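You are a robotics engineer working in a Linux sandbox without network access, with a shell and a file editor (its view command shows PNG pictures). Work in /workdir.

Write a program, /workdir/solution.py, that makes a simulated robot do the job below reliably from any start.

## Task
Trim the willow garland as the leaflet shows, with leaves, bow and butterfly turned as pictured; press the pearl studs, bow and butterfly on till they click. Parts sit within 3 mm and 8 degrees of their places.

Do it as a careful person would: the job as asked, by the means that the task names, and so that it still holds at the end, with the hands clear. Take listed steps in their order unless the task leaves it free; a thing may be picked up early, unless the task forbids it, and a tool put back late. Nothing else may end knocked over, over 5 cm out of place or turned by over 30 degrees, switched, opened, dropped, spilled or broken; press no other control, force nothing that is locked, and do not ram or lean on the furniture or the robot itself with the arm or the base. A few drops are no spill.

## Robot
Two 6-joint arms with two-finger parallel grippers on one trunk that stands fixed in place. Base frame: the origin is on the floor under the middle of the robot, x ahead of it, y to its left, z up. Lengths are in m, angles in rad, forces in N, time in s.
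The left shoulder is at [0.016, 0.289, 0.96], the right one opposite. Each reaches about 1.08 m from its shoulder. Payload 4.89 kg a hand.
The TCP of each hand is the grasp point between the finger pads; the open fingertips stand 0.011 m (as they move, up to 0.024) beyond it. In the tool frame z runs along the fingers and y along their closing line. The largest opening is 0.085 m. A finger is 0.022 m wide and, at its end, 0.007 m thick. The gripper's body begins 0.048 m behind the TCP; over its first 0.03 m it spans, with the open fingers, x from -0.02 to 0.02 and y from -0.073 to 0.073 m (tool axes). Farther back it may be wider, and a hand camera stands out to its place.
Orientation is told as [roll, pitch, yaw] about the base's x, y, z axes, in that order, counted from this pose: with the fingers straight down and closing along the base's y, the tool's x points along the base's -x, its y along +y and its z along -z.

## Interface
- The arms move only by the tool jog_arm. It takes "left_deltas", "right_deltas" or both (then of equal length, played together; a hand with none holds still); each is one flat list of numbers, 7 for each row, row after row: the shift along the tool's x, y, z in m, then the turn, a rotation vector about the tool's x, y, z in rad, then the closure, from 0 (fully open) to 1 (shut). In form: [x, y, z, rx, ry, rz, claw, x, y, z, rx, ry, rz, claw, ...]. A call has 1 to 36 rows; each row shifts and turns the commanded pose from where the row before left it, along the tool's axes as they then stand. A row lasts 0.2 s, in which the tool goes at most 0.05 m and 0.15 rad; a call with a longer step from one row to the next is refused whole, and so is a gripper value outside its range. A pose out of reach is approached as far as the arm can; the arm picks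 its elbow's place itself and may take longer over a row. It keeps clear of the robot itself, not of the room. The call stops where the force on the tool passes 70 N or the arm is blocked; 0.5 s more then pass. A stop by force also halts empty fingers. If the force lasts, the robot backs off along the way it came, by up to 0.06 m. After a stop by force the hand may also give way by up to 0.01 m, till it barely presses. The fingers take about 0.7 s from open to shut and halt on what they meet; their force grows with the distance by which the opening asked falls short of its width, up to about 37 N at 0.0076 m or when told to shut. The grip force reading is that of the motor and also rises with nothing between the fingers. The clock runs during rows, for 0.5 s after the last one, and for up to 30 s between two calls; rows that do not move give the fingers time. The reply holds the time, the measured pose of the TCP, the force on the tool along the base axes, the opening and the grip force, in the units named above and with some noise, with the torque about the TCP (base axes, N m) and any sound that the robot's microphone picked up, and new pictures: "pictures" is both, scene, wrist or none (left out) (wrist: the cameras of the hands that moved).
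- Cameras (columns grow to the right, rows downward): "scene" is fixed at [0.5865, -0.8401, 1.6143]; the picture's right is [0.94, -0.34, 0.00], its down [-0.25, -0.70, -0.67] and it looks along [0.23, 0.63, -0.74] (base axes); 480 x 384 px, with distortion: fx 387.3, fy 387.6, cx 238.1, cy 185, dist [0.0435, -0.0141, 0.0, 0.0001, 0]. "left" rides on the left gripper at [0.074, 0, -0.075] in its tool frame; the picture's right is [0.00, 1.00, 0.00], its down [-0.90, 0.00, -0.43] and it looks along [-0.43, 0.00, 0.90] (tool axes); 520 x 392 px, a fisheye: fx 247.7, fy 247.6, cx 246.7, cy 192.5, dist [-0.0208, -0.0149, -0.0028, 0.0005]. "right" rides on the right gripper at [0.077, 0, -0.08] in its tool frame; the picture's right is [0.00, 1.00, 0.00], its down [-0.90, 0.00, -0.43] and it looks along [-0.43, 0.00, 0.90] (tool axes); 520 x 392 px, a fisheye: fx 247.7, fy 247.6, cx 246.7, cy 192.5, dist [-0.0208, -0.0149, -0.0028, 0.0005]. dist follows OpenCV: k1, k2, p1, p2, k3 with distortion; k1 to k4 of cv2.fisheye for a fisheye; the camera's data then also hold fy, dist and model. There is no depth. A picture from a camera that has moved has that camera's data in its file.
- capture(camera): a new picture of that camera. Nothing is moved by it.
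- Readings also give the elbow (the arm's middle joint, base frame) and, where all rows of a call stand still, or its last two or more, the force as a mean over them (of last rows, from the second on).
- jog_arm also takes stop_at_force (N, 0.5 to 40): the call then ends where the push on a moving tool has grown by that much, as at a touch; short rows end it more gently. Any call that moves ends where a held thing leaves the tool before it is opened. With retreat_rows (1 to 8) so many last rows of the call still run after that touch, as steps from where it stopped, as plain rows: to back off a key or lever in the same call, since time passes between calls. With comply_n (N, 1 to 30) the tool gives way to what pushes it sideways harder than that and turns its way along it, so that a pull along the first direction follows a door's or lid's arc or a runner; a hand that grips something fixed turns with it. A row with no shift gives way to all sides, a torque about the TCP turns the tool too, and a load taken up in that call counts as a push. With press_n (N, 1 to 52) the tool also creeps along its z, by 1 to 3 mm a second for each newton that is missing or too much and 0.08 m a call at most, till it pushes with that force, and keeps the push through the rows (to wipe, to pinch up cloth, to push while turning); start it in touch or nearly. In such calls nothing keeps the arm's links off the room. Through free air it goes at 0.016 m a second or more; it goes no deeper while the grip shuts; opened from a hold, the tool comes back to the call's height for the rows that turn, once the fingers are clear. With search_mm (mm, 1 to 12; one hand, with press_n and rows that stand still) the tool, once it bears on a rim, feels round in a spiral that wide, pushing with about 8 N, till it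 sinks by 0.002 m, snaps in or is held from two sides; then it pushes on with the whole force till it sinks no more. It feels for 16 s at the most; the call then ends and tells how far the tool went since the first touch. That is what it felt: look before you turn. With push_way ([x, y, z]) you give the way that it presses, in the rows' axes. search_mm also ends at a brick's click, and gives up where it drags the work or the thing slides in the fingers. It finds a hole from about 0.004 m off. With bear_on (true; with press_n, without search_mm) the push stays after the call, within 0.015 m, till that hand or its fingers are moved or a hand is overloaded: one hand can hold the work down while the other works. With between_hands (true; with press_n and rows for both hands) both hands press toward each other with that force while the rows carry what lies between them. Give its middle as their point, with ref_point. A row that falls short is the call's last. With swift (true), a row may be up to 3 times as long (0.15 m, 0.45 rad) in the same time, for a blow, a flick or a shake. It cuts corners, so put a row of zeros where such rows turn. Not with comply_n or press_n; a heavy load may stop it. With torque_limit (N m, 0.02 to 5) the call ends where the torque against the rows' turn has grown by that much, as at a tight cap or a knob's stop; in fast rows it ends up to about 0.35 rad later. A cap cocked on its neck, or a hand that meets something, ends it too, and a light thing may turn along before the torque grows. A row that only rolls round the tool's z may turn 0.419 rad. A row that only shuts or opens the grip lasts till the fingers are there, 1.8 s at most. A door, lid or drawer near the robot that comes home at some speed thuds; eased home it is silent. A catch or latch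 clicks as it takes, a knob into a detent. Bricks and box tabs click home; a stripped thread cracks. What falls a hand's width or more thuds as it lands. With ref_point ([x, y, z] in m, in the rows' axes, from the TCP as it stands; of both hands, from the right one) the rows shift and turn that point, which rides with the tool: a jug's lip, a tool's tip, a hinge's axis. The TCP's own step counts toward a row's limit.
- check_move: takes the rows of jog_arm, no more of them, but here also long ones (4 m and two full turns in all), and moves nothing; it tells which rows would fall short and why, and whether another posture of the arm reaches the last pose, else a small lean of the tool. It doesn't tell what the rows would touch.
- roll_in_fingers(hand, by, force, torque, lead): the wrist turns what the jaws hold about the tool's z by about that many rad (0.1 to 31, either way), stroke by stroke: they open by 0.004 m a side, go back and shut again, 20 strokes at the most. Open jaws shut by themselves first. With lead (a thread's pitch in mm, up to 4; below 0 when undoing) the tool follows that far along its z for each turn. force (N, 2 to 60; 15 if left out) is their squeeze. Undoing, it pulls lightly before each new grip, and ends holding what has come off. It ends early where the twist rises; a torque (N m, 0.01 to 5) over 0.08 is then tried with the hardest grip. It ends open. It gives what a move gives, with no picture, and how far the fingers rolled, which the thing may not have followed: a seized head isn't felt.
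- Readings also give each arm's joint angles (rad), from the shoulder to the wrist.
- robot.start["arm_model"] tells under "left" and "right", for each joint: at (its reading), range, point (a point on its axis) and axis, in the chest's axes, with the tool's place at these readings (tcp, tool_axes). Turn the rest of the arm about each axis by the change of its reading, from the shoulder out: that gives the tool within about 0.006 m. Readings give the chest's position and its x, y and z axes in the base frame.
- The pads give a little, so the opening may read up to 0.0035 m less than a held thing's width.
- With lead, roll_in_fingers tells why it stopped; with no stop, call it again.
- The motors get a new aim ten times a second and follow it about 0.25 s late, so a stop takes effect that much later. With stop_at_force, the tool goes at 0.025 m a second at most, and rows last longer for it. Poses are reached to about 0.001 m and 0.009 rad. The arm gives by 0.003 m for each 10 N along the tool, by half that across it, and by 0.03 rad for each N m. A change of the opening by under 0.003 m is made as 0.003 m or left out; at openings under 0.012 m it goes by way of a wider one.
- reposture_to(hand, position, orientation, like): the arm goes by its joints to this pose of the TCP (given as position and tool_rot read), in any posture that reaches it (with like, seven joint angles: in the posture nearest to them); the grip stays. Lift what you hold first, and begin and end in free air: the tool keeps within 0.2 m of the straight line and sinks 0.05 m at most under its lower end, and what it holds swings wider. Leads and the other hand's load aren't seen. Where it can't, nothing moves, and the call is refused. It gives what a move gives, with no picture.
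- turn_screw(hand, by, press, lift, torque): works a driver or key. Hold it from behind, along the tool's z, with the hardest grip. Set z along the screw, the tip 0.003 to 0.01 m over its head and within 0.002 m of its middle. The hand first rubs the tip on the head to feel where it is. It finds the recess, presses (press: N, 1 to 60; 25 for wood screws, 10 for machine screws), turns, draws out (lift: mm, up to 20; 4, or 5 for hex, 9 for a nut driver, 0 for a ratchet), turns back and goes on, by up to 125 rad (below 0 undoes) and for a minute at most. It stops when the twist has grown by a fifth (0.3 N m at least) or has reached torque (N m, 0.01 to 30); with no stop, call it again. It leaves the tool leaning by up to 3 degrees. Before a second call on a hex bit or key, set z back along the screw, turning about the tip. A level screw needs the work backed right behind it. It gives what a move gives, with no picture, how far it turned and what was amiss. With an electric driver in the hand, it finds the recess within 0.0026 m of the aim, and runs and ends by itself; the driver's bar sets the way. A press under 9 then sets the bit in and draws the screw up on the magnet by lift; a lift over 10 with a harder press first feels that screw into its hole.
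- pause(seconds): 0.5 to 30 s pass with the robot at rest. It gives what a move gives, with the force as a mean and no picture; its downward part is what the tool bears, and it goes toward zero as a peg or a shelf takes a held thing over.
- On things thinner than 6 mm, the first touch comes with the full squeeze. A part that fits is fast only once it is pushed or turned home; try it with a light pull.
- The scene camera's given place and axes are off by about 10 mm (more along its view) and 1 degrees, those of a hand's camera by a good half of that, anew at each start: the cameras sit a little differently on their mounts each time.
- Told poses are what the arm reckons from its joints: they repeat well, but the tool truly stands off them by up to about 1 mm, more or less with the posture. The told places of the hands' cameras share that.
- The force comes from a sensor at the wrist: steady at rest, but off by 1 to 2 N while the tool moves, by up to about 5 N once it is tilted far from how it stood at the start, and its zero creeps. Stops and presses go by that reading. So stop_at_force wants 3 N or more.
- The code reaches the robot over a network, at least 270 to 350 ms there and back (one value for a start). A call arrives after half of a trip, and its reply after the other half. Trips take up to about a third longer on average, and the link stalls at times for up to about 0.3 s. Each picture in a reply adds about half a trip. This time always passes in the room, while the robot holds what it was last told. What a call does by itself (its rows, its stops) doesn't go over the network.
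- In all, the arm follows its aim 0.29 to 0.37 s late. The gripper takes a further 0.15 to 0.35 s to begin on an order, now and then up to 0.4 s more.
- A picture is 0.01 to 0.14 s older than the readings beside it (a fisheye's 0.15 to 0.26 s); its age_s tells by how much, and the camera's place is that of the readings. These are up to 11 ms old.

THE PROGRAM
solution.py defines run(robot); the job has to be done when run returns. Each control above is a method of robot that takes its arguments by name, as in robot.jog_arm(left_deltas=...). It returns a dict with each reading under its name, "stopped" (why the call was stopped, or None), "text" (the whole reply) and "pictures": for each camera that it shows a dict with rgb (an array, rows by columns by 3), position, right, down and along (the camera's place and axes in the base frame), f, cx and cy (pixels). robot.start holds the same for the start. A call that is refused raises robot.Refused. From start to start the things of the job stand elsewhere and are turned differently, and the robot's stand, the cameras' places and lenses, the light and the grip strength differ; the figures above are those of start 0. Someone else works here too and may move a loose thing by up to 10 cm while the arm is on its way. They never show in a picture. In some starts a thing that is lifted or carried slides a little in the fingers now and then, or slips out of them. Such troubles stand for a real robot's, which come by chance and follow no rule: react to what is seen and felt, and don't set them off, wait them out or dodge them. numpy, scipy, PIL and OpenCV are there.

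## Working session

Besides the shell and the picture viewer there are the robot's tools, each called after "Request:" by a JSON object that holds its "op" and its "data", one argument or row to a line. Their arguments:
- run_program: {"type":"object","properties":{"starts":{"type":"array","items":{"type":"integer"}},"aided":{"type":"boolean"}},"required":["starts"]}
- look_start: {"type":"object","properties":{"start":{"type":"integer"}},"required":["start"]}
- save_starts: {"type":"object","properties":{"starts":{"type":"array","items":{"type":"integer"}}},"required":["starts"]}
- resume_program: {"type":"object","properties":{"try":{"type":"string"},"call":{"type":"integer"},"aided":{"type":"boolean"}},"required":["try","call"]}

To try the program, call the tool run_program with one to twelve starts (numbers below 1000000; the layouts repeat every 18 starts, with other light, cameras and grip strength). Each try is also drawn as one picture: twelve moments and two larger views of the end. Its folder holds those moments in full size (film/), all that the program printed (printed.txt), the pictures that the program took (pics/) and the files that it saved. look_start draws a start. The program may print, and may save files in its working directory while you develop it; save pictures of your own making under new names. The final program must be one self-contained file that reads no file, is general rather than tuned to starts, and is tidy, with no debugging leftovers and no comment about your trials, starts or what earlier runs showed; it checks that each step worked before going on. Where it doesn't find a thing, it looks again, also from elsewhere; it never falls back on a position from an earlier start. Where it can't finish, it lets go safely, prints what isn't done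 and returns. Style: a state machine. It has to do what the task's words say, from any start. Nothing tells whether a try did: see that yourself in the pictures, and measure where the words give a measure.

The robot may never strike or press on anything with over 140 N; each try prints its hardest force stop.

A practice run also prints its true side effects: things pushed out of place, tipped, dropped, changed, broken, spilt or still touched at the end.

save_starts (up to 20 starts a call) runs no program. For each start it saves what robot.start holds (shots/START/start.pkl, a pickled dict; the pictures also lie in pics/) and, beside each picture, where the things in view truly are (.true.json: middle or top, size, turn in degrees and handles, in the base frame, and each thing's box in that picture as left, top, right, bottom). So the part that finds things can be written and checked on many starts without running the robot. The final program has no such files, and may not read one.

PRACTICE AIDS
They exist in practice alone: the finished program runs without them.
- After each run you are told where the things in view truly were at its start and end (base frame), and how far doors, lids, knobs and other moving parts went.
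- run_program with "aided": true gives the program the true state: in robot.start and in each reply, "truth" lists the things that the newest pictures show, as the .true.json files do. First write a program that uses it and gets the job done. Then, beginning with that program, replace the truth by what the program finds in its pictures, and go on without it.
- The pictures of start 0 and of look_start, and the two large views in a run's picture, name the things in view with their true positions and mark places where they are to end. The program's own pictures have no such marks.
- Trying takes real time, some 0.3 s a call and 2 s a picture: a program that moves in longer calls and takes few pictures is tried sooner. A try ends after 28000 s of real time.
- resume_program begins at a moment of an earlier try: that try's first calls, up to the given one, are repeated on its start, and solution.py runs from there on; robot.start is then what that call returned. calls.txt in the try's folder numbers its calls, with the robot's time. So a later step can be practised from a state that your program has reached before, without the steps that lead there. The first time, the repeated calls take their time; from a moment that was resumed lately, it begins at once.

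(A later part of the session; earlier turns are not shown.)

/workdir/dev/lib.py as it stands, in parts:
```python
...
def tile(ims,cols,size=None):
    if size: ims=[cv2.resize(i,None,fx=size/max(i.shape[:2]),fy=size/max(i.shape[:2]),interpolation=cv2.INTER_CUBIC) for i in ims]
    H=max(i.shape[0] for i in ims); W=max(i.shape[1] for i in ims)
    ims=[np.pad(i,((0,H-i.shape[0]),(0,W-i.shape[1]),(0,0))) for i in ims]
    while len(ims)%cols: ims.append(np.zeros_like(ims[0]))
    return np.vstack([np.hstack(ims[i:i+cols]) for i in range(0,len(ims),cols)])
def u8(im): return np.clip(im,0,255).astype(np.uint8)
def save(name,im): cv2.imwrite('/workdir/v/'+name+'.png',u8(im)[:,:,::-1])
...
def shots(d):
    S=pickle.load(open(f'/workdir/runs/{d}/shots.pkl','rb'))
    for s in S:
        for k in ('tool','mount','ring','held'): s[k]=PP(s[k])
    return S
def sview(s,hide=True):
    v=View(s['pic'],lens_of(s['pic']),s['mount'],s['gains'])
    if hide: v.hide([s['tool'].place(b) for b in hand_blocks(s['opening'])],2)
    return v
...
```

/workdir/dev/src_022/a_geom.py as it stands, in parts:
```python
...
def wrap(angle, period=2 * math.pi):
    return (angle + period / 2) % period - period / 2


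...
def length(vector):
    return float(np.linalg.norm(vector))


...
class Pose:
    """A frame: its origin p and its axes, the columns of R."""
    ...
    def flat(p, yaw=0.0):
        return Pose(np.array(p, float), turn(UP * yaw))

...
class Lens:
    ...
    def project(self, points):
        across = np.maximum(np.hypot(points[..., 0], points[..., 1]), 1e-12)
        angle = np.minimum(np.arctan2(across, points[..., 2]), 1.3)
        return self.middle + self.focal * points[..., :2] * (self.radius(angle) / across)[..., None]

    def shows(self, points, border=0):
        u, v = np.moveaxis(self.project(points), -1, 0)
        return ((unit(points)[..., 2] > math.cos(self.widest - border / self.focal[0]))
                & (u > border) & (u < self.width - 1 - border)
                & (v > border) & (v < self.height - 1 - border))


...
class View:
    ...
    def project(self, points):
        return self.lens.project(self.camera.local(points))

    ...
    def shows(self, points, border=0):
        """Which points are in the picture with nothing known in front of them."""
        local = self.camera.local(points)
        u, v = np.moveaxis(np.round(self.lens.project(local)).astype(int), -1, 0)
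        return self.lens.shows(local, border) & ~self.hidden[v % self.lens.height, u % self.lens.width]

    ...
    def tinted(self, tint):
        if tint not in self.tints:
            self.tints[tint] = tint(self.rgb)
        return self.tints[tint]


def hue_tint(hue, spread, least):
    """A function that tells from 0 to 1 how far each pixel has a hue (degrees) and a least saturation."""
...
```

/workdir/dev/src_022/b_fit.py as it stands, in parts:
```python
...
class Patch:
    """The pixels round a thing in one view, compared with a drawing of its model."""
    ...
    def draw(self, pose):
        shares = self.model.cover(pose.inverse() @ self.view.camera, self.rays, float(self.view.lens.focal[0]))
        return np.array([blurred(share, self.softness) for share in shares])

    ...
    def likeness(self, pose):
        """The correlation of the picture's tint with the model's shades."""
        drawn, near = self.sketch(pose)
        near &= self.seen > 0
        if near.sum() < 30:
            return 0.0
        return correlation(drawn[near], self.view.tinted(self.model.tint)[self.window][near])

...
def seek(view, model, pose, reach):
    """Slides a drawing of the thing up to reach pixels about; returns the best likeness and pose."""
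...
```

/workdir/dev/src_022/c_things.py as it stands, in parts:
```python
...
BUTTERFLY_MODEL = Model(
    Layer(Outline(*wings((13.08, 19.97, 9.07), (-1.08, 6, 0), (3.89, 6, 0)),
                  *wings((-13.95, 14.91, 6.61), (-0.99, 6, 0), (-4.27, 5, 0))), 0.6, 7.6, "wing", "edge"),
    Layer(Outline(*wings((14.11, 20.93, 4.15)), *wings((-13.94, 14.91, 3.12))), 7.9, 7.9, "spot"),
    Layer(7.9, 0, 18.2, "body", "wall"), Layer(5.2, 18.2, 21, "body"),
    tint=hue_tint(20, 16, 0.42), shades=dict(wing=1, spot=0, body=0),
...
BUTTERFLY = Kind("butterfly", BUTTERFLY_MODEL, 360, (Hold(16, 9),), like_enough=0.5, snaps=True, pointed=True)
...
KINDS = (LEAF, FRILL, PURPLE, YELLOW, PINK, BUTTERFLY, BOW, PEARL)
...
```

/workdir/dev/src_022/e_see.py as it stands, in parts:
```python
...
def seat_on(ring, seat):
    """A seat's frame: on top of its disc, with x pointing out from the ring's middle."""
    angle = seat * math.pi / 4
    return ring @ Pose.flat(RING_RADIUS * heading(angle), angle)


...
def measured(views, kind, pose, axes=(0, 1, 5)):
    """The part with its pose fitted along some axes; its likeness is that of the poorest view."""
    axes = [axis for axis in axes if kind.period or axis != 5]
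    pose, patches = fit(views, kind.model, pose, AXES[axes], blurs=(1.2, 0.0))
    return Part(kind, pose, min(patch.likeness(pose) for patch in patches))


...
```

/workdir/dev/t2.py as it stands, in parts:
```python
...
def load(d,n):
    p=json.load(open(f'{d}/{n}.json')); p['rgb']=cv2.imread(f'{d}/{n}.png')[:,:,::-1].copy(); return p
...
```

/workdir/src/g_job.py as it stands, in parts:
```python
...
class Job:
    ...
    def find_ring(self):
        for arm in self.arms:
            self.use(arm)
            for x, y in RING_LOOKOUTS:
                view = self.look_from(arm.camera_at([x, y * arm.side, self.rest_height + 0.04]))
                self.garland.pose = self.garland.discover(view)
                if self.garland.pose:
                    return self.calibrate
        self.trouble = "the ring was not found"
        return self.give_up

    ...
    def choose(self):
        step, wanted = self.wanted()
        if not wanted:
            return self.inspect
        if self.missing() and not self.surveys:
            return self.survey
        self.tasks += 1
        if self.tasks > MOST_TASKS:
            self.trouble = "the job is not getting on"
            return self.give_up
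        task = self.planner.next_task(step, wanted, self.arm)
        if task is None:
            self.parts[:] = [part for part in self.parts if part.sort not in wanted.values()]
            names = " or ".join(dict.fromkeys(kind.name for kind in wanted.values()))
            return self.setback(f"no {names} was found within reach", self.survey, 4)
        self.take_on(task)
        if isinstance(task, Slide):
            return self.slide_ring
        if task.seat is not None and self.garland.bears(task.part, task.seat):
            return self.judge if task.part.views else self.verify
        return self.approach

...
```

Request:
{"op": "run_program", "data": {
  "starts": [2011,2001,2002,2003,2004,2005,2006,2009,2010,71]
}}

```text
start 2011: the program ran to its end; ended at 280 s after 76 calls; force stops 0; side effects: none; picture: runs/023_start2011/film.png
truly, at the start (base frame, m): willow ring middle [0.794, -0.024, 0.772], turned -79.0 degrees; leaf pair middle [0.592, 0.147, 0.745], turned 101.0 degrees; leaf pair middle [0.562, 0.267, 0.745], turned 89.0 degrees; leaf pair middle [0.695, -0.247, 0.745], turned -84.0 degrees; leaf pair middle [0.728, -0.398, 0.745], turned -78.0 degrees; lace frill middle [0.671, 0.331, 0.745], turned -79.0 degrees; lace frill middle [1.008, -0.431, 0.745], turned 159.0 degrees; pink wooden flower middle [0.727, 0.181, 0.745], turned -61.0 degrees; pink wooden flower middle [0.8, -0.335, 0.745], turned -71.0 degrees; yellow wooden flower middle [0.87, -0.162, 0.745], turned -19.0 degrees; yellow wooden flower middle [0.897, 0.303, 0.745], turned -139.0 degrees; purple wooden flower middle [0.857, -0.271, 0.745], turned -1.0 degrees; purple wooden flower middle [0.649, 0.227, 0.745], turned -11.0 degrees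; pearl stud middle [0.814, 0.347, 0.749], turned -12.0 degrees; pearl stud middle [0.999, -0.26, 0.749], turned 40.0 degrees; pearl stud middle [0.9, -0.227, 0.749], turned 148.0 degrees
truly, at the end (base frame, m): willow ring middle [0.794, -0.025, 0.772], turned -79.0 degrees; leaf pair middle [0.592, 0.147, 0.745], turned 101.0 degrees; leaf pair middle [0.562, 0.267, 0.745], turned 89.0 degrees; leaf pair middle [0.695, -0.247, 0.745], turned -84.0 degrees; leaf pair middle [0.728, -0.398, 0.745], turned -78.0 degrees; lace frill middle [0.671, 0.331, 0.745], turned -79.0 degrees; lace frill middle [1.008, -0.431, 0.745], turned 159.0 degrees; pink wooden flower middle [0.727, 0.181, 0.745], turned -61.0 degrees; pink wooden flower middle [0.8, -0.335, 0.745], turned -71.0 degrees; yellow wooden flower middle [0.87, -0.162, 0.745], turned -19.0 degrees; yellow wooden flower middle [0.897, 0.303, 0.745], turned -139.0 degrees; purple wooden flower middle [0.857, -0.271, 0.745], turned -1.0 degrees; purple wooden flower middle [0.649, 0.227, 0.745], turned -11.0 degrees; pearl stud middle [0.814, 0.347, 0.749], turned -12.0 degrees; pearl stud middle [0.999, -0.26, 0.749], turned 40.0 degrees; pearl stud middle [0.9, -0.227, 0.749], turned 148.0 degrees
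Not done: leaf pair on seat 1, leaf pair on seat 3, leaf pair on seat 5, leaf pair on seat 7, lace frill on seat 2, lace frill on seat 6, purple flower on seat 1, yellow flower on seat 2, pink flower on seat 3, pink flower on seat 5, yellow flower on seat 6, purple flower on seat 7, pearl stud on seat 1, pearl stud on seat 2, pearl stud on seat 3, pearl stud on seat 5, pearl stud on seat 6, pearl stud on seat 7

start 2001: the program ran to its end; ended at 309 s after 89 calls; force stops 0; side effects: none; picture: runs/023_start2001/film.png
truly, at the start (base frame, m): willow ring middle [0.805, -0.037, 0.772], turned -76.0 degrees; leaf pair middle [0.716, 0.201, 0.745], turned -63.0 degrees; leaf pair middle [0.561, 0.232, 0.745], turned 100.0 degrees; leaf pair middle [0.695, -0.247, 0.745], turned -84.0 degrees; leaf pair middle [0.718, -0.365, 0.745], turned -73.0 degrees; lace frill middle [0.672, 0.337, 0.745], turned 146.0 degrees; lace frill middle [0.827, -0.41, 0.745], turned 132.0 degrees; pink wooden flower middle [0.694, 0.15, 0.745], turned -66.0 degrees; pink wooden flower middle [0.783, -0.306, 0.745], turned 12.0 degrees; yellow wooden flower middle [1.023, -0.3, 0.745], turned -46.0 degrees; yellow wooden flower middle [0.887, 0.313, 0.745], turned -67.0 degrees; purple wooden flower middle [0.954, -0.23, 0.745], turned -5.0 degrees; purple wooden flower middle [0.777, 0.272, 0.745], turned 37.0 degrees; pearl stud middle [0.926, 0.402, 0.749], turned -146.0 degrees; pearl stud middle [0.984, -0.447, 0.749], turned 40.0 degrees; pearl stud middle [0.878, -0.48, 0.749], turned -127.0 degrees
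truly, at the end (base frame, m): willow ring middle [0.806, -0.037, 0.772], turned -76.0 degrees; leaf pair middle [0.716, 0.201, 0.745], turned -63.0 degrees; leaf pair middle [0.561, 0.232, 0.745], turned 100.0 degrees; leaf pair middle [0.695, -0.247, 0.745], turned -84.0 degrees; leaf pair middle [0.718, -0.365, 0.745], turned -73.0 degrees; lace frill middle [0.672, 0.337, 0.745], turned 146.0 degrees; lace frill middle [0.827, -0.41, 0.745], turned 132.0 degrees; pink wooden flower middle [0.694, 0.15, 0.745], turned -66.0 degrees; pink wooden flower middle [0.783, -0.306, 0.745], turned 12.0 degrees; yellow wooden flower middle [1.023, -0.3, 0.745], turned -46.0 degrees; yellow wooden flower middle [0.887, 0.313, 0.745], turned -67.0 degrees; purple wooden flower middle [0.954, -0.23, 0.745], turned -5.0 degrees; purple wooden flower middle [0.777, 0.272, 0.745], turned 37.0 degrees; pearl stud middle [0.926, 0.402, 0.749], turned -146.0 degrees; pearl stud middle [0.984, -0.447, 0.749], turned 40.0 degrees; pearl stud middle [0.878, -0.48, 0.749], turned -127.0 degrees
Setback: the fingers did not come down round the butterfly
Not done: leaf pair on seat 1, leaf pair on seat 3, leaf pair on seat 5, leaf pair on seat 7, lace frill on seat 2, lace frill on seat 6, purple flower on seat 1, yellow flower on seat 2, pink flower on seat 3, pink flower on seat 5, yellow flower on seat 6, purple flower on seat 7, pearl stud on seat 1, pearl stud on seat 2, pearl stud on seat 3, pearl stud on seat 5, pearl stud on seat 6, pearl stud on seat 7

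start 2002: the program ran to its end; ended at 245 s after 65 calls; force stops 0; side effects: none; picture: runs/023_start2002/film.png
truly, at the start (base frame, m): willow ring middle [0.794, -0.095, 0.772], turned -79.0 degrees; leaf pair middle [0.614, 0.071, 0.745], turned -81.0 degrees; leaf pair middle [0.583, 0.181, 0.745], turned -156.0 degrees; leaf pair middle [0.728, -0.339, 0.745], turned -66.0 degrees; leaf pair middle [0.737, -0.563, 0.745], turned 136.0 degrees; lace frill middle [0.701, 0.258, 0.745], turned -64.0 degrees; lace frill middle [0.79, -0.452, 0.745], turned -82.0 degrees; pink wooden flower middle [0.694, 0.079, 0.745], turned -66.0 degrees; pink wooden flower middle [0.931, -0.301, 0.745], turned 118.0 degrees; yellow wooden flower middle [0.792, -0.278, 0.745], turned -64.0 degrees; yellow wooden flower middle [0.905, 0.335, 0.745], turned -117.0 degrees; purple wooden flower middle [1.045, -0.405, 0.745], turned -63.0 degrees; purple wooden flower middle [0.726, 0.14, 0.745], turned -51.0 degrees; pearl stud middle [0.824, 0.263, 0.749], turned 120.0 degrees; pearl stud middle [0.955, -0.437, 0.749], turned 100.0 degrees; pearl stud middle [1.014, -0.309, 0.749], turned -161.0 degrees
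truly, at the end (base frame, m): willow ring middle [0.795, -0.095, 0.772], turned -79.0 degrees; leaf pair middle [0.614, 0.071, 0.745], turned -81.0 degrees; leaf pair middle [0.583, 0.181, 0.745], turned -156.0 degrees; leaf pair middle [0.728, -0.339, 0.745], turned -66.0 degrees; leaf pair middle [0.737, -0.563, 0.745], turned 136.0 degrees; lace frill middle [0.701, 0.258, 0.745], turned -64.0 degrees; lace frill middle [0.79, -0.452, 0.745], turned -82.0 degrees; pink wooden flower middle [0.694, 0.079, 0.745], turned -66.0 degrees; pink wooden flower middle [0.931, -0.301, 0.745], turned 118.0 degrees; yellow wooden flower middle [0.792, -0.278, 0.745], turned -64.0 degrees; yellow wooden flower middle [0.905, 0.335, 0.745], turned -117.0 degrees; purple wooden flower middle [1.045, -0.405, 0.745], turned -63.0 degrees; purple wooden flower middle [0.726, 0.14, 0.745], turned -51.0 degrees; pearl stud middle [0.824, 0.263, 0.749], turned 120.0 degrees; pearl stud middle [0.955, -0.437, 0.749], turned 100.0 degrees; pearl stud middle [1.014, -0.309, 0.749], turned -161.0 degrees
Not done: leaf pair on seat 1, leaf pair on seat 3, leaf pair on seat 5, leaf pair on seat 7, lace frill on seat 2, lace frill on seat 6, purple flower on seat 1, yellow flower on seat 2, pink flower on seat 3, pink flower on seat 5, yellow flower on seat 6, purple flower on seat 7, pearl stud on seat 1, pearl stud on seat 2, pearl stud on seat 3, pearl stud on seat 5, pearl stud on seat 6, pearl stud on seat 7

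start 2003: the program ran to its end; ended at 283 s after 79 calls; force stops 0; side effects: none; picture: runs/023_start2003/film.png
truly, at the start (base frame, m): willow ring middle [0.794, -0.113, 0.772], turned -88.0 degrees; leaf pair middle [0.62, 0.057, 0.745], turned -80.0 degrees; leaf pair middle [0.646, 0.281, 0.745], turned -60.0 degrees; leaf pair middle [0.906, -0.518, 0.745], turned 171.0 degrees; leaf pair middle [0.745, -0.482, 0.745], turned 2.0 degrees; lace frill middle [0.924, 0.227, 0.745], turned -146.0 degrees; lace frill middle [1.005, -0.477, 0.745], turned 154.0 degrees; pink wooden flower middle [0.694, 0.079, 0.745], turned -66.0 degrees; pink wooden flower middle [0.807, -0.556, 0.745], turned 153.0 degrees; yellow wooden flower middle [0.66, -0.305, 0.745], turned 112.0 degrees; yellow wooden flower middle [0.795, 0.065, 0.745], turned -25.0 degrees; purple wooden flower middle [0.844, -0.374, 0.745], turned 138.0 degrees; purple wooden flower middle [0.621, 0.199, 0.745], turned 48.0 degrees; pearl stud middle [0.569, 0.278, 0.749], turned -77.0 degrees; pearl stud middle [0.998, -0.276, 0.749], turned -151.0 degrees; pearl stud middle [0.918, -0.326, 0.749], turned 59.0 degrees
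truly, at the end (base frame, m): willow ring middle [0.83, -0.194, 0.772], turned -87.0 degrees; leaf pair middle [0.62, 0.057, 0.745], turned -80.0 degrees; leaf pair middle [0.646, 0.281, 0.745], turned -60.0 degrees; leaf pair middle [0.906, -0.518, 0.745], turned 171.0 degrees; leaf pair middle [0.745, -0.482, 0.745], turned 2.0 degrees; lace frill middle [0.924, 0.227, 0.745], turned -146.0 degrees; lace frill middle [1.005, -0.477, 0.745], turned 154.0 degrees; pink wooden flower middle [0.694, 0.079, 0.745], turned -66.0 degrees; pink wooden flower middle [0.807, -0.556, 0.745], turned 153.0 degrees; yellow wooden flower middle [0.66, -0.305, 0.745], turned 112.0 degrees; yellow wooden flower middle [0.795, 0.065, 0.745], turned -25.0 degrees; purple wooden flower middle [0.844, -0.374, 0.745], turned 138.0 degrees; purple wooden flower middle [0.621, 0.199, 0.745], turned 48.0 degrees; pearl stud middle [0.569, 0.278, 0.749], turned -77.0 degrees; pearl stud middle [0.998, -0.276, 0.749], turned -151.0 degrees; pearl stud middle [0.918, -0.326, 0.749], turned 59.0 degrees
Setback: the ring is not where it was
Not done: leaf pair on seat 1, leaf pair on seat 3, leaf pair on seat 5, leaf pair on seat 7, lace frill on seat 2, lace frill on seat 6, purple flower on seat 1, yellow flower on seat 2, pink flower on seat 3, pink flower on seat 5, yellow flower on seat 6, purple flower on seat 7, pearl stud on seat 1, pearl stud on seat 2, pearl stud on seat 3, pearl stud on seat 5, pearl stud on seat 6, pearl stud on seat 7

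start 2004: the program ran to its end; ended at 320 s after 96 calls; force stops 0; side effects: none; picture: runs/023_start2004/film.png
truly, at the start (base frame, m): willow ring middle [0.804, -0.02, 0.772], turned -90.0 degrees; leaf pair middle [0.868, 0.247, 0.745], turned 47.0 degrees; leaf pair middle [0.598, 0.226, 0.745], turned -84.0 degrees; leaf pair middle [0.689, -0.294, 0.745], turned 108.0 degrees; leaf pair middle [0.741, -0.368, 0.745], turned 54.0 degrees; lace frill middle [0.671, 0.331, 0.745], turned -79.0 degrees; lace frill middle [1.028, -0.393, 0.745], turned -137.0 degrees; pink wooden flower middle [0.816, 0.373, 0.745], turned 92.0 degrees; pink wooden flower middle [0.859, -0.309, 0.745], turned -36.0 degrees; yellow wooden flower middle [0.76, -0.217, 0.745], turned -55.0 degrees; yellow wooden flower middle [0.796, 0.146, 0.745], turned -17.0 degrees; purple wooden flower middle [0.96, -0.282, 0.745], turned -20.0 degrees; purple wooden flower middle [0.673, 0.171, 0.745], turned 167.0 degrees; pearl stud middle [0.594, 0.379, 0.749], turned -151.0 degrees; pearl stud middle [0.761, -0.475, 0.749], turned 69.0 degrees; pearl stud middle [0.956, -0.151, 0.749], turned -112.0 degrees
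truly, at the end (base frame, m): willow ring middle [0.803, -0.02, 0.772], turned -89.0 degrees; leaf pair middle [0.868, 0.247, 0.745], turned 47.0 degrees; leaf pair middle [0.598, 0.226, 0.745], turned -84.0 degrees; leaf pair middle [0.689, -0.294, 0.745], turned 108.0 degrees; leaf pair middle [0.741, -0.368, 0.745], turned 54.0 degrees; lace frill middle [0.671, 0.331, 0.745], turned -79.0 degrees; lace frill middle [1.028, -0.393, 0.745], turned -137.0 degrees; pink wooden flower middle [0.816, 0.373, 0.745], turned 92.0 degrees; pink wooden flower middle [0.859, -0.309, 0.745], turned -36.0 degrees; yellow wooden flower middle [0.76, -0.217, 0.745], turned -55.0 degrees; yellow wooden flower middle [0.796, 0.146, 0.745], turned -17.0 degrees; purple wooden flower middle [0.96, -0.282, 0.745], turned -20.0 degrees; purple wooden flower middle [0.673, 0.171, 0.745], turned 167.0 degrees; pearl stud middle [0.594, 0.379, 0.749], turned -151.0 degrees; pearl stud middle [0.761, -0.475, 0.749], turned 69.0 degrees; pearl stud middle [0.956, -0.151, 0.749], turned -112.0 degrees
Setback: the bow slipped out
Setback: the bow slipped out
Not done: leaf pair on seat 1, leaf pair on seat 3, leaf pair on seat 5, leaf pair on seat 7, lace frill on seat 2, lace frill on seat 6, purple flower on seat 1, yellow flower on seat 2, pink flower on seat 3, pink flower on seat 5, yellow flower on seat 6, purple flower on seat 7, pearl stud on seat 1, pearl stud on seat 2, pearl stud on seat 3, pearl stud on seat 5, pearl stud on seat 6, pearl stud on seat 7

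start 2005: the program ran to its end; ended at 254 s after 67 calls; force stops 0; side effects: none; picture: runs/023_start2005/film.png
truly, at the start (base frame, m): willow ring middle [0.794, -0.024, 0.772], turned -79.0 degrees; leaf pair middle [0.626, 0.136, 0.745], turned -68.0 degrees; leaf pair middle [0.596, 0.263, 0.745], turned -84.0 degrees; leaf pair middle [0.695, -0.247, 0.745], turned -84.0 degrees; leaf pair middle [0.905, -0.422, 0.745], turned -141.0 degrees; lace frill middle [0.743, 0.415, 0.745], turned 106.0 degrees; lace frill middle [0.771, -0.436, 0.745], turned -68.0 degrees; pink wooden flower middle [0.673, 0.187, 0.745], turned -79.0 degrees; pink wooden flower middle [0.829, -0.318, 0.745], turned 15.0 degrees; yellow wooden flower middle [0.969, -0.229, 0.745], turned -23.0 degrees; yellow wooden flower middle [0.875, 0.197, 0.745], turned -131.0 degrees; purple wooden flower middle [0.809, -0.169, 0.745], turned -43.0 degrees; purple wooden flower middle [0.925, 0.305, 0.745], turned 142.0 degrees; pearl stud middle [0.92, 0.228, 0.749], turned -131.0 degrees; pearl stud middle [1.002, -0.294, 0.749], turned -112.0 degrees; pearl stud middle [0.929, -0.279, 0.749], turned 143.0 degrees
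truly, at the end (base frame, m): willow ring middle [0.795, -0.024, 0.772], turned -79.0 degrees; leaf pair middle [0.626, 0.136, 0.745], turned -68.0 degrees; leaf pair middle [0.596, 0.263, 0.745], turned -84.0 degrees; leaf pair middle [0.695, -0.247, 0.745], turned -84.0 degrees; leaf pair middle [0.905, -0.422, 0.745], turned -141.0 degrees; lace frill middle [0.743, 0.415, 0.745], turned 106.0 degrees; lace frill middle [0.771, -0.436, 0.745], turned -68.0 degrees; pink wooden flower middle [0.673, 0.187, 0.745], turned -79.0 degrees; pink wooden flower middle [0.829, -0.318, 0.745], turned 15.0 degrees; yellow wooden flower middle [0.969, -0.229, 0.745], turned -23.0 degrees; yellow wooden flower middle [0.875, 0.197, 0.745], turned -131.0 degrees; purple wooden flower middle [0.809, -0.169, 0.745], turned -43.0 degrees; purple wooden flower middle [0.925, 0.305, 0.745], turned 142.0 degrees; pearl stud middle [0.92, 0.228, 0.749], turned -131.0 degrees; pearl stud middle [1.002, -0.294, 0.749], turned -112.0 degrees; pearl stud middle [0.929, -0.279, 0.749], turned 143.0 degrees
Not done: leaf pair on seat 1, leaf pair on seat 3, leaf pair on seat 5, leaf pair on seat 7, lace frill on seat 2, lace frill on seat 6, purple flower on seat 1, yellow flower on seat 2, pink flower on seat 3, pink flower on seat 5, yellow flower on seat 6, purple flower on seat 7, pearl stud on seat 1, pearl stud on seat 2, pearl stud on seat 3, pearl stud on seat 5, pearl stud on seat 6, pearl stud on seat 7

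start 2006: the program ran to its end; ended at 243 s after 66 calls; force stops 0; side effects: none; picture: runs/023_start2006/film.png
truly, at the start (base frame, m): willow ring middle [0.801, -0.024, 0.772], turned -81.0 degrees; leaf pair middle [0.63, 0.373, 0.745], turned 48.0 degrees; leaf pair middle [0.59, 0.274, 0.745], turned -80.0 degrees; leaf pair middle [0.695, -0.247, 0.745], turned -84.0 degrees; leaf pair middle [0.736, -0.379, 0.745], turned -85.0 degrees; lace frill middle [0.703, 0.321, 0.745], turned -68.0 degrees; lace frill middle [0.785, -0.497, 0.745], turned 50.0 degrees; pink wooden flower middle [0.667, 0.131, 0.745], turned -80.0 degrees; pink wooden flower middle [0.809, -0.338, 0.745], turned 46.0 degrees; yellow wooden flower middle [1.065, -0.369, 0.745], turned 122.0 degrees; yellow wooden flower middle [0.932, 0.306, 0.745], turned 88.0 degrees; purple wooden flower middle [0.921, -0.228, 0.745], turned 155.0 degrees; purple wooden flower middle [0.683, 0.234, 0.745], turned -32.0 degrees; pearl stud middle [0.898, 0.246, 0.749], turned -76.0 degrees; pearl stud middle [0.722, -0.456, 0.749], turned -10.0 degrees; pearl stud middle [0.88, -0.444, 0.749], turned -43.0 degrees
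truly, at the end (base frame, m): willow ring middle [0.801, -0.024, 0.772], turned -81.0 degrees; leaf pair middle [0.63, 0.373, 0.745], turned 48.0 degrees; leaf pair middle [0.59, 0.274, 0.745], turned -80.0 degrees; leaf pair middle [0.695, -0.247, 0.745], turned -84.0 degrees; leaf pair middle [0.736, -0.379, 0.745], turned -85.0 degrees; lace frill middle [0.703, 0.321, 0.745], turned -68.0 degrees; lace frill middle [0.785, -0.497, 0.745], turned 50.0 degrees; pink wooden flower middle [0.667, 0.131, 0.745], turned -80.0 degrees; pink wooden flower middle [0.809, -0.338, 0.745], turned 46.0 degrees; yellow wooden flower middle [1.065, -0.369, 0.745], turned 122.0 degrees; yellow wooden flower middle [0.932, 0.306, 0.745], turned 88.0 degrees; purple wooden flower middle [0.921, -0.228, 0.745], turned 155.0 degrees; purple wooden flower middle [0.683, 0.234, 0.745], turned -32.0 degrees; pearl stud middle [0.898, 0.246, 0.749], turned -76.0 degrees; pearl stud middle [0.722, -0.456, 0.749], turned -10.0 degrees; pearl stud middle [0.88, -0.444, 0.749], turned -43.0 degrees
Not done: leaf pair on seat 1, leaf pair on seat 3, leaf pair on seat 5, leaf pair on seat 7, lace frill on seat 2, lace frill on seat 6, purple flower on seat 1, yellow flower on seat 2, pink flower on seat 3, pink flower on seat 5, yellow flower on seat 6, purple flower on seat 7, pearl stud on seat 1, pearl stud on seat 2, pearl stud on seat 3, pearl stud on seat 5, pearl stud on seat 6, pearl stud on seat 7, turning the butterfly on seat 0 straight

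start 2009: the program ran to its end; ended at 259 s after 74 calls; force stops 0; side effects: none; picture: runs/023_start2009/film.png
truly, at the start (base frame, m): willow ring middle [0.83, -0.059, 0.772], turned -79.0 degrees; leaf pair middle [0.663, 0.149, 0.745], turned 36.0 degrees; leaf pair middle [0.631, 0.228, 0.745], turned -84.0 degrees; leaf pair middle [0.707, -0.283, 0.745], turned -138.0 degrees; leaf pair middle [0.79, -0.431, 0.745], turned -52.0 degrees; lace frill middle [1.013, 0.323, 0.745], turned -40.0 degrees; lace frill middle [0.96, -0.473, 0.745], turned 15.0 degrees; pink wooden flower middle [0.709, 0.097, 0.745], turned -63.0 degrees; pink wooden flower middle [1.057, -0.283, 0.745], turned 43.0 degrees; yellow wooden flower middle [0.775, -0.519, 0.745], turned 62.0 degrees; yellow wooden flower middle [0.734, 0.392, 0.745], turned -150.0 degrees; purple wooden flower middle [0.949, -0.289, 0.745], turned -68.0 degrees; purple wooden flower middle [0.712, 0.29, 0.745], turned 104.0 degrees; pearl stud middle [0.916, 0.224, 0.749], turned 172.0 degrees; pearl stud middle [0.9, -0.349, 0.749], turned -25.0 degrees; pearl stud middle [0.728, -0.333, 0.749], turned -141.0 degrees
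truly, at the end (base frame, m): willow ring middle [0.83, -0.059, 0.772], turned -79.0 degrees; leaf pair middle [0.663, 0.149, 0.745], turned 36.0 degrees; leaf pair middle [0.631, 0.228, 0.745], turned -84.0 degrees; leaf pair middle [0.707, -0.283, 0.745], turned -138.0 degrees; leaf pair middle [0.79, -0.431, 0.745], turned -52.0 degrees; lace frill middle [1.013, 0.323, 0.745], turned -40.0 degrees; lace frill middle [0.96, -0.473, 0.745], turned 15.0 degrees; pink wooden flower middle [0.709, 0.097, 0.745], turned -63.0 degrees; pink wooden flower middle [1.057, -0.283, 0.745], turned 43.0 degrees; yellow wooden flower middle [0.775, -0.519, 0.745], turned 62.0 degrees; yellow wooden flower middle [0.734, 0.392, 0.745], turned -150.0 degrees; purple wooden flower middle [0.949, -0.289, 0.745], turned -68.0 degrees; purple wooden flower middle [0.712, 0.29, 0.745], turned 104.0 degrees; pearl stud middle [0.916, 0.224, 0.749], turned 172.0 degrees; pearl stud middle [0.9, -0.349, 0.749], turned -25.0 degrees; pearl stud middle [0.728, -0.333, 0.749], turned -141.0 degrees
Not done: leaf pair on seat 1, leaf pair on seat 3, leaf pair on seat 5, leaf pair on seat 7, lace frill on seat 2, lace frill on seat 6, purple flower on seat 1, yellow flower on seat 2, pink flower on seat 3, pink flower on seat 5, yellow flower on seat 6, purple flower on seat 7, pearl stud on seat 1, pearl stud on seat 2, pearl stud on seat 3, pearl stud on seat 5, pearl stud on seat 6, pearl stud on seat 7

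start 2010: the program ran to its end; ended at 244 s after 64 calls; force stops 0; side effects: none; picture: runs/023_start2010/film.png
truly, at the start (base frame, m): willow ring middle [0.801, -0.093, 0.772], turned -77.0 degrees; leaf pair middle [0.631, 0.063, 0.745], turned -78.0 degrees; leaf pair middle [0.59, 0.188, 0.745], turned -88.0 degrees; leaf pair middle [1.079, -0.477, 0.745], turned -74.0 degrees; leaf pair middle [0.729, -0.435, 0.745], turned -59.0 degrees; lace frill middle [0.704, 0.29, 0.745], turned -102.0 degrees; lace frill middle [0.771, -0.563, 0.745], turned 25.0 degrees; pink wooden flower middle [0.568, 0.303, 0.745], turned -57.0 degrees; pink wooden flower middle [0.689, -0.319, 0.745], turned 62.0 degrees; yellow wooden flower middle [0.909, -0.338, 0.745], turned -56.0 degrees; yellow wooden flower middle [0.959, 0.249, 0.745], turned -46.0 degrees; purple wooden flower middle [1.019, -0.385, 0.745], turned 144.0 degrees; purple wooden flower middle [0.667, 0.145, 0.745], turned -29.0 degrees; pearl stud middle [0.872, 0.255, 0.749], turned 179.0 degrees; pearl stud middle [0.929, -0.484, 0.749], turned -92.0 degrees; pearl stud middle [0.738, -0.37, 0.749], turned 154.0 degrees
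truly, at the end (base frame, m): willow ring middle [0.8, -0.094, 0.772], turned -77.0 degrees; leaf pair middle [0.631, 0.063, 0.745], turned -78.0 degrees; leaf pair middle [0.59, 0.188, 0.745], turned -88.0 degrees; leaf pair middle [1.079, -0.477, 0.745], turned -74.0 degrees; leaf pair middle [0.729, -0.435, 0.745], turned -59.0 degrees; lace frill middle [0.704, 0.29, 0.745], turned -102.0 degrees; lace frill middle [0.771, -0.563, 0.745], turned 25.0 degrees; pink wooden flower middle [0.568, 0.303, 0.745], turned -57.0 degrees; pink wooden flower middle [0.689, -0.319, 0.745], turned 62.0 degrees; yellow wooden flower middle [0.909, -0.338, 0.745], turned -56.0 degrees; yellow wooden flower middle [0.959, 0.249, 0.745], turned -46.0 degrees; purple wooden flower middle [1.019, -0.385, 0.745], turned 144.0 degrees; purple wooden flower middle [0.667, 0.145, 0.745], turned -29.0 degrees; pearl stud middle [0.872, 0.255, 0.749], turned 179.0 degrees; pearl stud middle [0.929, -0.484, 0.749], turned -92.0 degrees; pearl stud middle [0.738, -0.37, 0.749], turned 154.0 degrees
Not done: leaf pair on seat 1, leaf pair on seat 3, leaf pair on seat 5, leaf pair on seat 7, lace frill on seat 2, lace frill on seat 6, purple flower on seat 1, yellow flower on seat 2, pink flower on seat 3, pink flower on seat 5, yellow flower on seat 6, purple flower on seat 7, pearl stud on seat 1, pearl stud on seat 2, pearl stud on seat 3, pearl stud on seat 5, pearl stud on seat 6, pearl stud on seat 7, turning the butterfly on seat 0 straight

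start 71: the program ran to its end; ended at 251 s after 66 calls; force stops 0; side effects: none; picture: runs/023_start71/film.png
truly, at the start (base frame, m): willow ring middle [0.816, -0.035, 0.772], turned -81.0 degrees; leaf pair middle [0.908, 0.207, 0.745], turned -13.0 degrees; leaf pair middle [0.55, 0.303, 0.745], turned 105.0 degrees; leaf pair middle [0.693, -0.267, 0.745], turned -110.0 degrees; leaf pair middle [0.995, -0.262, 0.745], turned 33.0 degrees; lace frill middle [0.671, 0.331, 0.745], turned -79.0 degrees; lace frill middle [1.052, -0.414, 0.745], turned -170.0 degrees; pink wooden flower middle [0.68, 0.161, 0.745], turned -60.0 degrees; pink wooden flower middle [0.786, -0.321, 0.745], turned -25.0 degrees; yellow wooden flower middle [0.822, -0.223, 0.745], turned -37.0 degrees; yellow wooden flower middle [0.59, 0.149, 0.745], turned -135.0 degrees; purple wooden flower middle [0.943, -0.394, 0.745], turned -135.0 degrees; purple wooden flower middle [0.823, 0.352, 0.745], turned 63.0 degrees; pearl stud middle [0.594, 0.074, 0.749], turned -82.0 degrees; pearl stud middle [0.743, -0.384, 0.749], turned 32.0 degrees; pearl stud middle [0.98, -0.197, 0.749], turned 159.0 degrees
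truly, at the end (base frame, m): willow ring middle [0.816, -0.035, 0.772], turned -81.0 degrees; leaf pair middle [0.908, 0.207, 0.745], turned -13.0 degrees; leaf pair middle [0.55, 0.303, 0.745], turned 105.0 degrees; leaf pair middle [0.693, -0.267, 0.745], turned -110.0 degrees; leaf pair middle [0.995, -0.262, 0.745], turned 33.0 degrees; lace frill middle [0.671, 0.331, 0.745], turned -79.0 degrees; lace frill middle [1.052, -0.414, 0.745], turned -170.0 degrees; pink wooden flower middle [0.68, 0.161, 0.745], turned -60.0 degrees; pink wooden flower middle [0.786, -0.321, 0.745], turned -25.0 degrees; yellow wooden flower middle [0.822, -0.223, 0.745], turned -37.0 degrees; yellow wooden flower middle [0.59, 0.149, 0.745], turned -135.0 degrees; purple wooden flower middle [0.943, -0.394, 0.745], turned -135.0 degrees; purple wooden flower middle [0.823, 0.352, 0.745], turned 63.0 degrees; pearl stud middle [0.594, 0.074, 0.749], turned -82.0 degrees; pearl stud middle [0.743, -0.384, 0.749], turned 32.0 degrees; pearl stud middle [0.98, -0.197, 0.749], turned 159.0 degrees
Not done: leaf pair on seat 1, leaf pair on seat 3, leaf pair on seat 5, leaf pair on seat 7, lace frill on seat 2, lace frill on seat 6, purple flower on seat 1, yellow flower on seat 2, pink flower on seat 3, pink flower on seat 5, yellow flower on seat 6, purple flower on seat 7, pearl stud on seat 1, pearl stud on seat 2, pearl stud on seat 3, pearl stud on seat 5, pearl stud on seat 6, pearl stud on seat 7, turning the butterfly on seat 0 straight
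```

```bash
cd /workdir; for d in runs/023_start*; do echo "## $d"; python - $d <<'EOF'
import sys,re
t=open(sys.argv[1]+'/trace.txt').read()
for blk in re.split(r'\n(?=== )',t):
    m=re.match(r'== \d+s (\w+ (?:bow|butterfly)) .*seat (\d) (yaw \S+ tilt \S+)',blk)
    if m and '@@ FALSE' in blk:
        out=[m.group(1),m.group(3)]
        for l in blk[blk.index('@@ FALSE'):].split('\n'):
            if '@@' in l: out.append(l[3:])
            elif ' hand ' in l: out.append('['+l.strip()+']')
            elif ' fit ' in l: out.append('=> '+l.strip())
            elif 'snap' in l: out.append('snap'+re.search(r"\d+(?=\})",l).group(0) if '}' in l else l)
            elif '!!' in l: out.append(l.strip())
        print('  ',*out)
EOF
done
```

```text
## runs/023_start2001
   left bow yaw 130 tilt 0 FALSE 12 [s28 hand 0.91 x-0.1 z0.0 p-0.0 y-11.8] [s29 hand 0.90 x0.1 z0.0 p-0.0 y0.3] snap25 => s30 fit 0.93 (-0.5,-0.4) -1.5deg
   right butterfly yaw 350 tilt 8 FALSE -4 [s46 hand 0.61 x-0.0 z0.0 p0.1 y3.9] [s47 hand 0.59 x-0.0 z0.0 p0.0 y-0.0] snap25 => s48 fit 0.69 (0.8,-0.1) 0.9deg
## runs/023_start2002
   left bow yaw 100 tilt 0 FALSE 12 [s28 hand 0.90 x0.0 z0.0 p-0.4 y-12.0] [s29 hand 0.89 x-0.0 z0.0 p0.0 y0.1] snap25 => s30 fit 0.90 (-0.3,-0.5) -0.8deg
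   right butterfly yaw 90 tilt 0 FALSE 0 [s34 hand 0.85 x-0.1 z0.0 p-0.0 y0.1] snap25 => s35 fit 0.63 (0.0,0.8) 0.1deg
## runs/023_start2003
   left bow yaw 230 tilt 0 FALSE -4 [s30 hand 0.93 x-0.0 z0.0 p-0.1 y4.0] [s31 hand 0.93 x0.0 z0.0 p-0.0 y0.1] snap25 => s32 fit 0.93 (-0.5,0.2) 0.2deg
   right butterfly yaw 50 tilt 0 FALSE 12 [s38 hand 0.75 x-0.1 z0.0 p0.1 y-11.6] [s39 hand 0.76 x0.0 z0.0 p-0.0 y0.0] snap25 => s40 fit 0.65 (0.6,0.4) 0.9deg
## runs/023_start2004
   left bow yaw 160 tilt 0 FALSE 0 [s40 hand 0.89 x0.1 z0.0 p0.3 y-0.5] snap25 => s41 fit 0.91 (-0.2,-0.1) -1.3deg
   right butterfly yaw 50 tilt 8 FALSE 0 [s47 hand 0.75 x-0.1 z0.0 p0.0 y0.8] snap25 => s48 fit 0.76 (0.1,-0.1) 1.9deg
## runs/023_start2005
   left bow yaw 60 tilt 0 FALSE 12 [s28 hand 0.89 x-1.2 z2.2 p0.8 y-12.3] [s29 hand 0.89 x0.1 z0.0 p-0.6 y-0.1] snap25 => s30 fit 0.91 (0.1,-0.1) -0.3deg
   right butterfly yaw 350 tilt 8 FALSE -4 [s34 hand 0.59 x-0.2 z0.9 p-1.8 y4.2] [s35 hand 0.58 x-0.5 z0.0 p1.9 y-0.2] snap25 => s36 fit 0.60 (0.8,-0.2) 1.7deg
## runs/023_start2006
   left bow yaw 100 tilt 0 FALSE 12 [s28 hand 0.91 x-0.1 z0.0 p0.2 y-12.1] [s29 hand 0.90 x-0.1 z0.0 p0.0 y0.1] snap25 => s30 fit 0.92 (0.2,-0.3) -0.9deg
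   right butterfly yaw 0 tilt 8 FALSE -12 [s34 hand 0.28 x-13.7 z-4.5 p27.7 y-2.7] snap25 => s35 fit 0.64 (1.0,-0.0) 1.6deg
## runs/023_start2009
   left bow yaw 130 tilt 0 FALSE 0 [s28 hand 0.90 x-0.1 z0.0 p0.2 y0.2] snap25 => s29 fit 0.92 (-0.4,-0.3) -0.9deg
   right butterfly yaw 10 tilt 14 FALSE 7 [s35 hand 0.61 x0.0 z0.0 p0.1 y-7.2] [s36 hand 0.63 x0.0 z0.0 p-0.0 y-0.0] snap25 => s37 fit 0.62 (0.7,0.7) -1.4deg
## runs/023_start2010
   left bow yaw 210 tilt 0 FALSE 0 [s28 hand 0.92 x0.1 z0.0 p0.1 y0.1] snap25 => s29 fit 0.93 (-0.3,0.4) 0.2deg
   right butterfly yaw 330 tilt 8 FALSE -12 [s33 hand 0.37 x-4.6 z-2.9 p11.3 y-5.1] snap25 => s34 fit 0.67 (0.9,-0.5) 1.3deg
## runs/023_start2011
   left bow yaw 150 tilt 0 FALSE -12 [s28 hand 0.91 x-1.6 z2.2 p0.4 y11.5] [s29 hand 0.92 x0.0 z0.0 p-0.3 y-0.1] snap25 => s30 fit 0.92 (-0.1,0.1) 0.1deg
   right butterfly yaw 30 tilt 8 FALSE 4 [s36 hand 0.39 x-11.3 z-1.8 p9.2 y-2.8] snap25 => s37 fit 0.60 (1.5,1.1) -3.9deg
## runs/023_start71
   left bow yaw 150 tilt 0 FALSE -4 [s28 hand 0.92 x0.0 z0.0 p0.2 y4.1] [s29 hand 0.92 x-0.1 z0.0 p0.1 y-0.0] snap25 => s30 fit 0.92 (-0.1,0.2) -0.0deg
   right butterfly yaw 20 tilt 14 FALSE 12 [s34 hand 0.44 x-15.4 z4.7 p14.9 y-2.3] snap25 => s35 fit 0.63 (0.8,0.4) -0.8deg
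```

```bash
cd /workdir; cat > dev/t45.py <<'EOF'
exec(open('/workdir/dev/lib.py').read())
ims=[]
for d in sorted(glob.glob('runs/023_start*')):
    d=d[5:]; S=shots(d); F=[int(x) for x in re.findall(r'@@ FALSE (\S+)',open(f'runs/{d}/trace.txt').read())]
    first=[i for i,s in enumerate(S) if s['state']=='straighten' and S[i-1]['state']!='straighten']
    for i,f in zip(first,F):
        s=S[i]; kind=KINDS[s['task']['kind']]
        if kind is not BUTTERFLY: continue
        v=sview(s); E=s['tool']@s['held']; o=[]
        for a in (-16,-8,0,8,16):
            p=measured([v],kind,Pose.flat(E.p,E.yaw+math.radians(a))); o.append('%+5.1f(%.2f,%.1f)'%(math.degrees(wrap(p.pose.yaw-E.yaw))+f,p.likeness,1e3*length(p.pose.p-E.p)))
        print(d,'%+3d'%f,*o,flush=True)
        u,w=v.project(E.p).astype(int); ims.append(np.hstack([u8(v.rgb[w-75:w+55,u-75:u+75]),u8(np.dstack([255*v.tinted(kind.model.tint)]*3)[w-75:w+55,u-75:u+75])]))
save('a',tile(ims,4))
EOF
python dev/t45.py
```

```text
023_start2001  -4 -21.1(0.24,0.3)  -0.1(0.61,0.0)  -0.1(0.61,0.0)  -0.0(0.61,0.0)  -0.1(0.61,0.0)
023_start2002  +0 -14.4(0.27,1.6)  +0.1(0.85,0.1)  +0.1(0.85,0.1)  +0.1(0.85,0.1)  +9.2(0.41,3.1)
023_start2003 +12  +0.4(0.75,0.1)  +0.4(0.75,0.1) +11.2(0.20,0.2) +25.2(0.20,0.5) +26.1(0.20,0.3)
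023_start2004  +0 -12.6(0.28,0.4)  +0.8(0.75,0.1)  +0.8(0.75,0.1)  +0.8(0.75,0.1) +11.7(0.14,0.1)
023_start2005  -4  -9.9(0.18,0.4)  +0.2(0.57,0.1)  +0.2(0.57,0.0)  +0.2(0.57,0.0)  +0.2(0.57,0.0)
023_start2006 -12 -25.6(0.20,0.9) -24.6(0.21,0.8)  +0.2(0.57,1.2)  +0.2(0.57,1.2)  +0.2(0.57,1.2)
023_start2009  +7  -0.2(0.61,0.1)  -0.2(0.61,0.1)  -0.2(0.61,0.1)  -0.2(0.61,0.1) +25.0(0.29,0.2)
023_start2010 -12 -20.5(0.28,0.3)  -0.2(0.59,0.0)  -0.2(0.59,0.0)  -0.2(0.59,0.1)  -0.2(0.59,0.1)
023_start2011  +4  -0.1(0.55,0.3)  -0.1(0.55,0.3)  -0.1(0.55,0.3)  -0.1(0.55,0.3)  -0.1(0.55,0.3)
023_start71 +12  +0.3(0.58,0.0)  +0.3(0.58,0.0)  +0.3(0.58,0.0) +13.1(0.31,0.4) +26.6(0.45,0.4)
```

View /workdir/v/a.png

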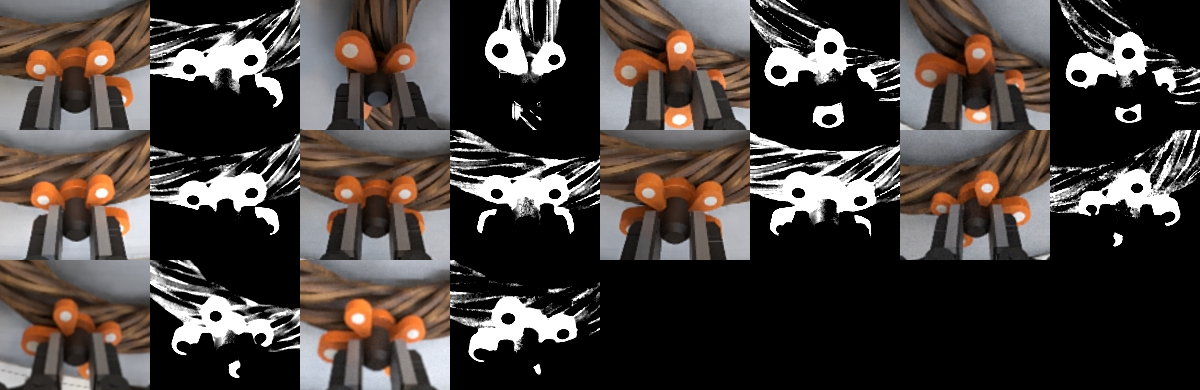

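```bash
cd /workdir; cat > dev/t46.py <<'EOF'
exec(open('/workdir/dev/lib.py').read())
f='dev/t46.pkl'
if not os.path.exists(f):
    C=[]
    for d in sorted(glob.glob('runs/01[56]_*')+glob.glob('runs/02[013]_*')):
        d=d[5:]; S=shots(d); b=KINDS.index(BUTTERFLY)
        app=[s for s in S if s['state']=='approach' and s['task']['kind']==b]
        for i,s in enumerate(S):
            t=s['task']
            if s['state']=='calibrate' and app:
                P=Pose(*app[0]['task']['pose']); same=[q for q in S if q['hand']==s['hand'] and q['state']=='calibrate']
                if s not in same[6:] if False else not any(s is q for q in same[6:]): continue
                tag='far'
            elif t and t['kind']==b and s['state'] in('approach','descend','carry','straighten','verify'):
                tag=s['state']; P=s['tool']@s['held'] if tag in('carry','straighten') else seat_on(s['ring'],0) if tag=='verify' else Pose(*t['pose'])
            else: continue
            v=sview(s)
            if not v.shows(P.p,25) and tag=='far': continue
            p=max((measured([v],BUTTERFLY,Pose.flat(P.p,P.yaw+a)) for a in ((0,.16,-.16) if tag in('straighten','verify') else (0,))),key=lambda p:p.likeness)
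            if p.likeness>0.45: C.append((d,i,tag,p.pose.p,p.pose.R))
    pickle.dump(C,open(f,'wb'))
C=pickle.load(open(f,'rb'))
base=hue_tint(20,16,0.42)
def mk(p,top): return lambda rgb: base(rgb)*np.clip((rgb[...,0]-rgb[...,2])/top,0,1)**p
T={'old':base,'sat55':hue_tint(20,16,0.55),'c1_130':mk(1,130),'c2_130':mk(2,130),'c2_110':mk(2,110),'c3_110':mk(3,110)}
R=collections.defaultdict(list); last=None; chroma=[]
for d,i,tag,p,Rm in C:
    if d!=last: S=shots(d); last=d
    v=sview(S[i]); P=Pose(p,Rm)
    pa=Patch(v,BUTTERFLY_MODEL,P); sh=pa.draw(P)[BUTTERFLY_MODEL.faces.index('wing')]*pa.seen>0.9
    if sh.any(): chroma.append(np.median((pa.rgb[...,0]-pa.rgb[...,2])[sh]))
    for n,t in T.items():
        BUTTERFLY_MODEL.tint=t; l=Patch(v,BUTTERFLY_MODEL,P).likeness(P); l2,Q=seek(v,BUTTERFLY_MODEL,P,14)
        R[tag,n].append((l,length(Q.p-P.p)>0.003))
print('chroma',np.percentile(chroma,[0,2,10,50,90,100]))
for tag in ('far','approach','descend','carry','straighten','verify'):
    print(tag,len(R[tag,'old']),*['%s %.2f/%.2f/%d'%(n,min(x[0] for x in R[tag,n]),np.median([x[0] for x in R[tag,n]]),sum(x[1] for x in R[tag,n])) for n in T],sep=' | ')
EOF
timeout 570 python dev/t46.py
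```

```text
chroma [ 70.152  95.005 120.773 145.309 165.415 183.297]
far | 262 | old 0.45/0.81/66 | sat55 0.14/0.63/151 | c1_130 0.44/0.83/70 | c2_130 0.43/0.82/75 | c2_110 0.44/0.83/68 | c3_110 0.44/0.82/68
approach | 59 | old 0.53/0.94/0 | sat55 0.06/0.87/2 | c1_130 0.54/0.96/0 | c2_130 0.54/0.95/0 | c2_110 0.55/0.96/0 | c3_110 0.56/0.95/0
descend | 57 | old 0.57/0.95/0 | sat55 0.21/0.93/4 | c1_130 0.56/0.93/0 | c2_130 0.54/0.87/0 | c2_110 0.56/0.90/0 | c3_110 0.55/0.86/0
carry | 40 | old 0.58/0.80/0 | sat55 0.68/0.81/0 | c1_130 0.70/0.88/0 | c2_130 0.74/0.88/0 | c2_110 0.72/0.89/0 | c3_110 0.73/0.89/0
straighten | 20 | old 0.55/0.62/4 | sat55 0.58/0.68/2 | c1_130 0.72/0.83/0 | c2_130 0.75/0.87/0 | c2_110 0.72/0.85/0 | c3_110 0.74/0.87/0
verify | 40 | old 0.58/0.67/0 | sat55 0.19/0.67/3 | c1_130 0.75/0.86/0 | c2_130 0.79/0.89/0 | c2_110 0.77/0.87/0 | c3_110 0.79/0.89/0
```

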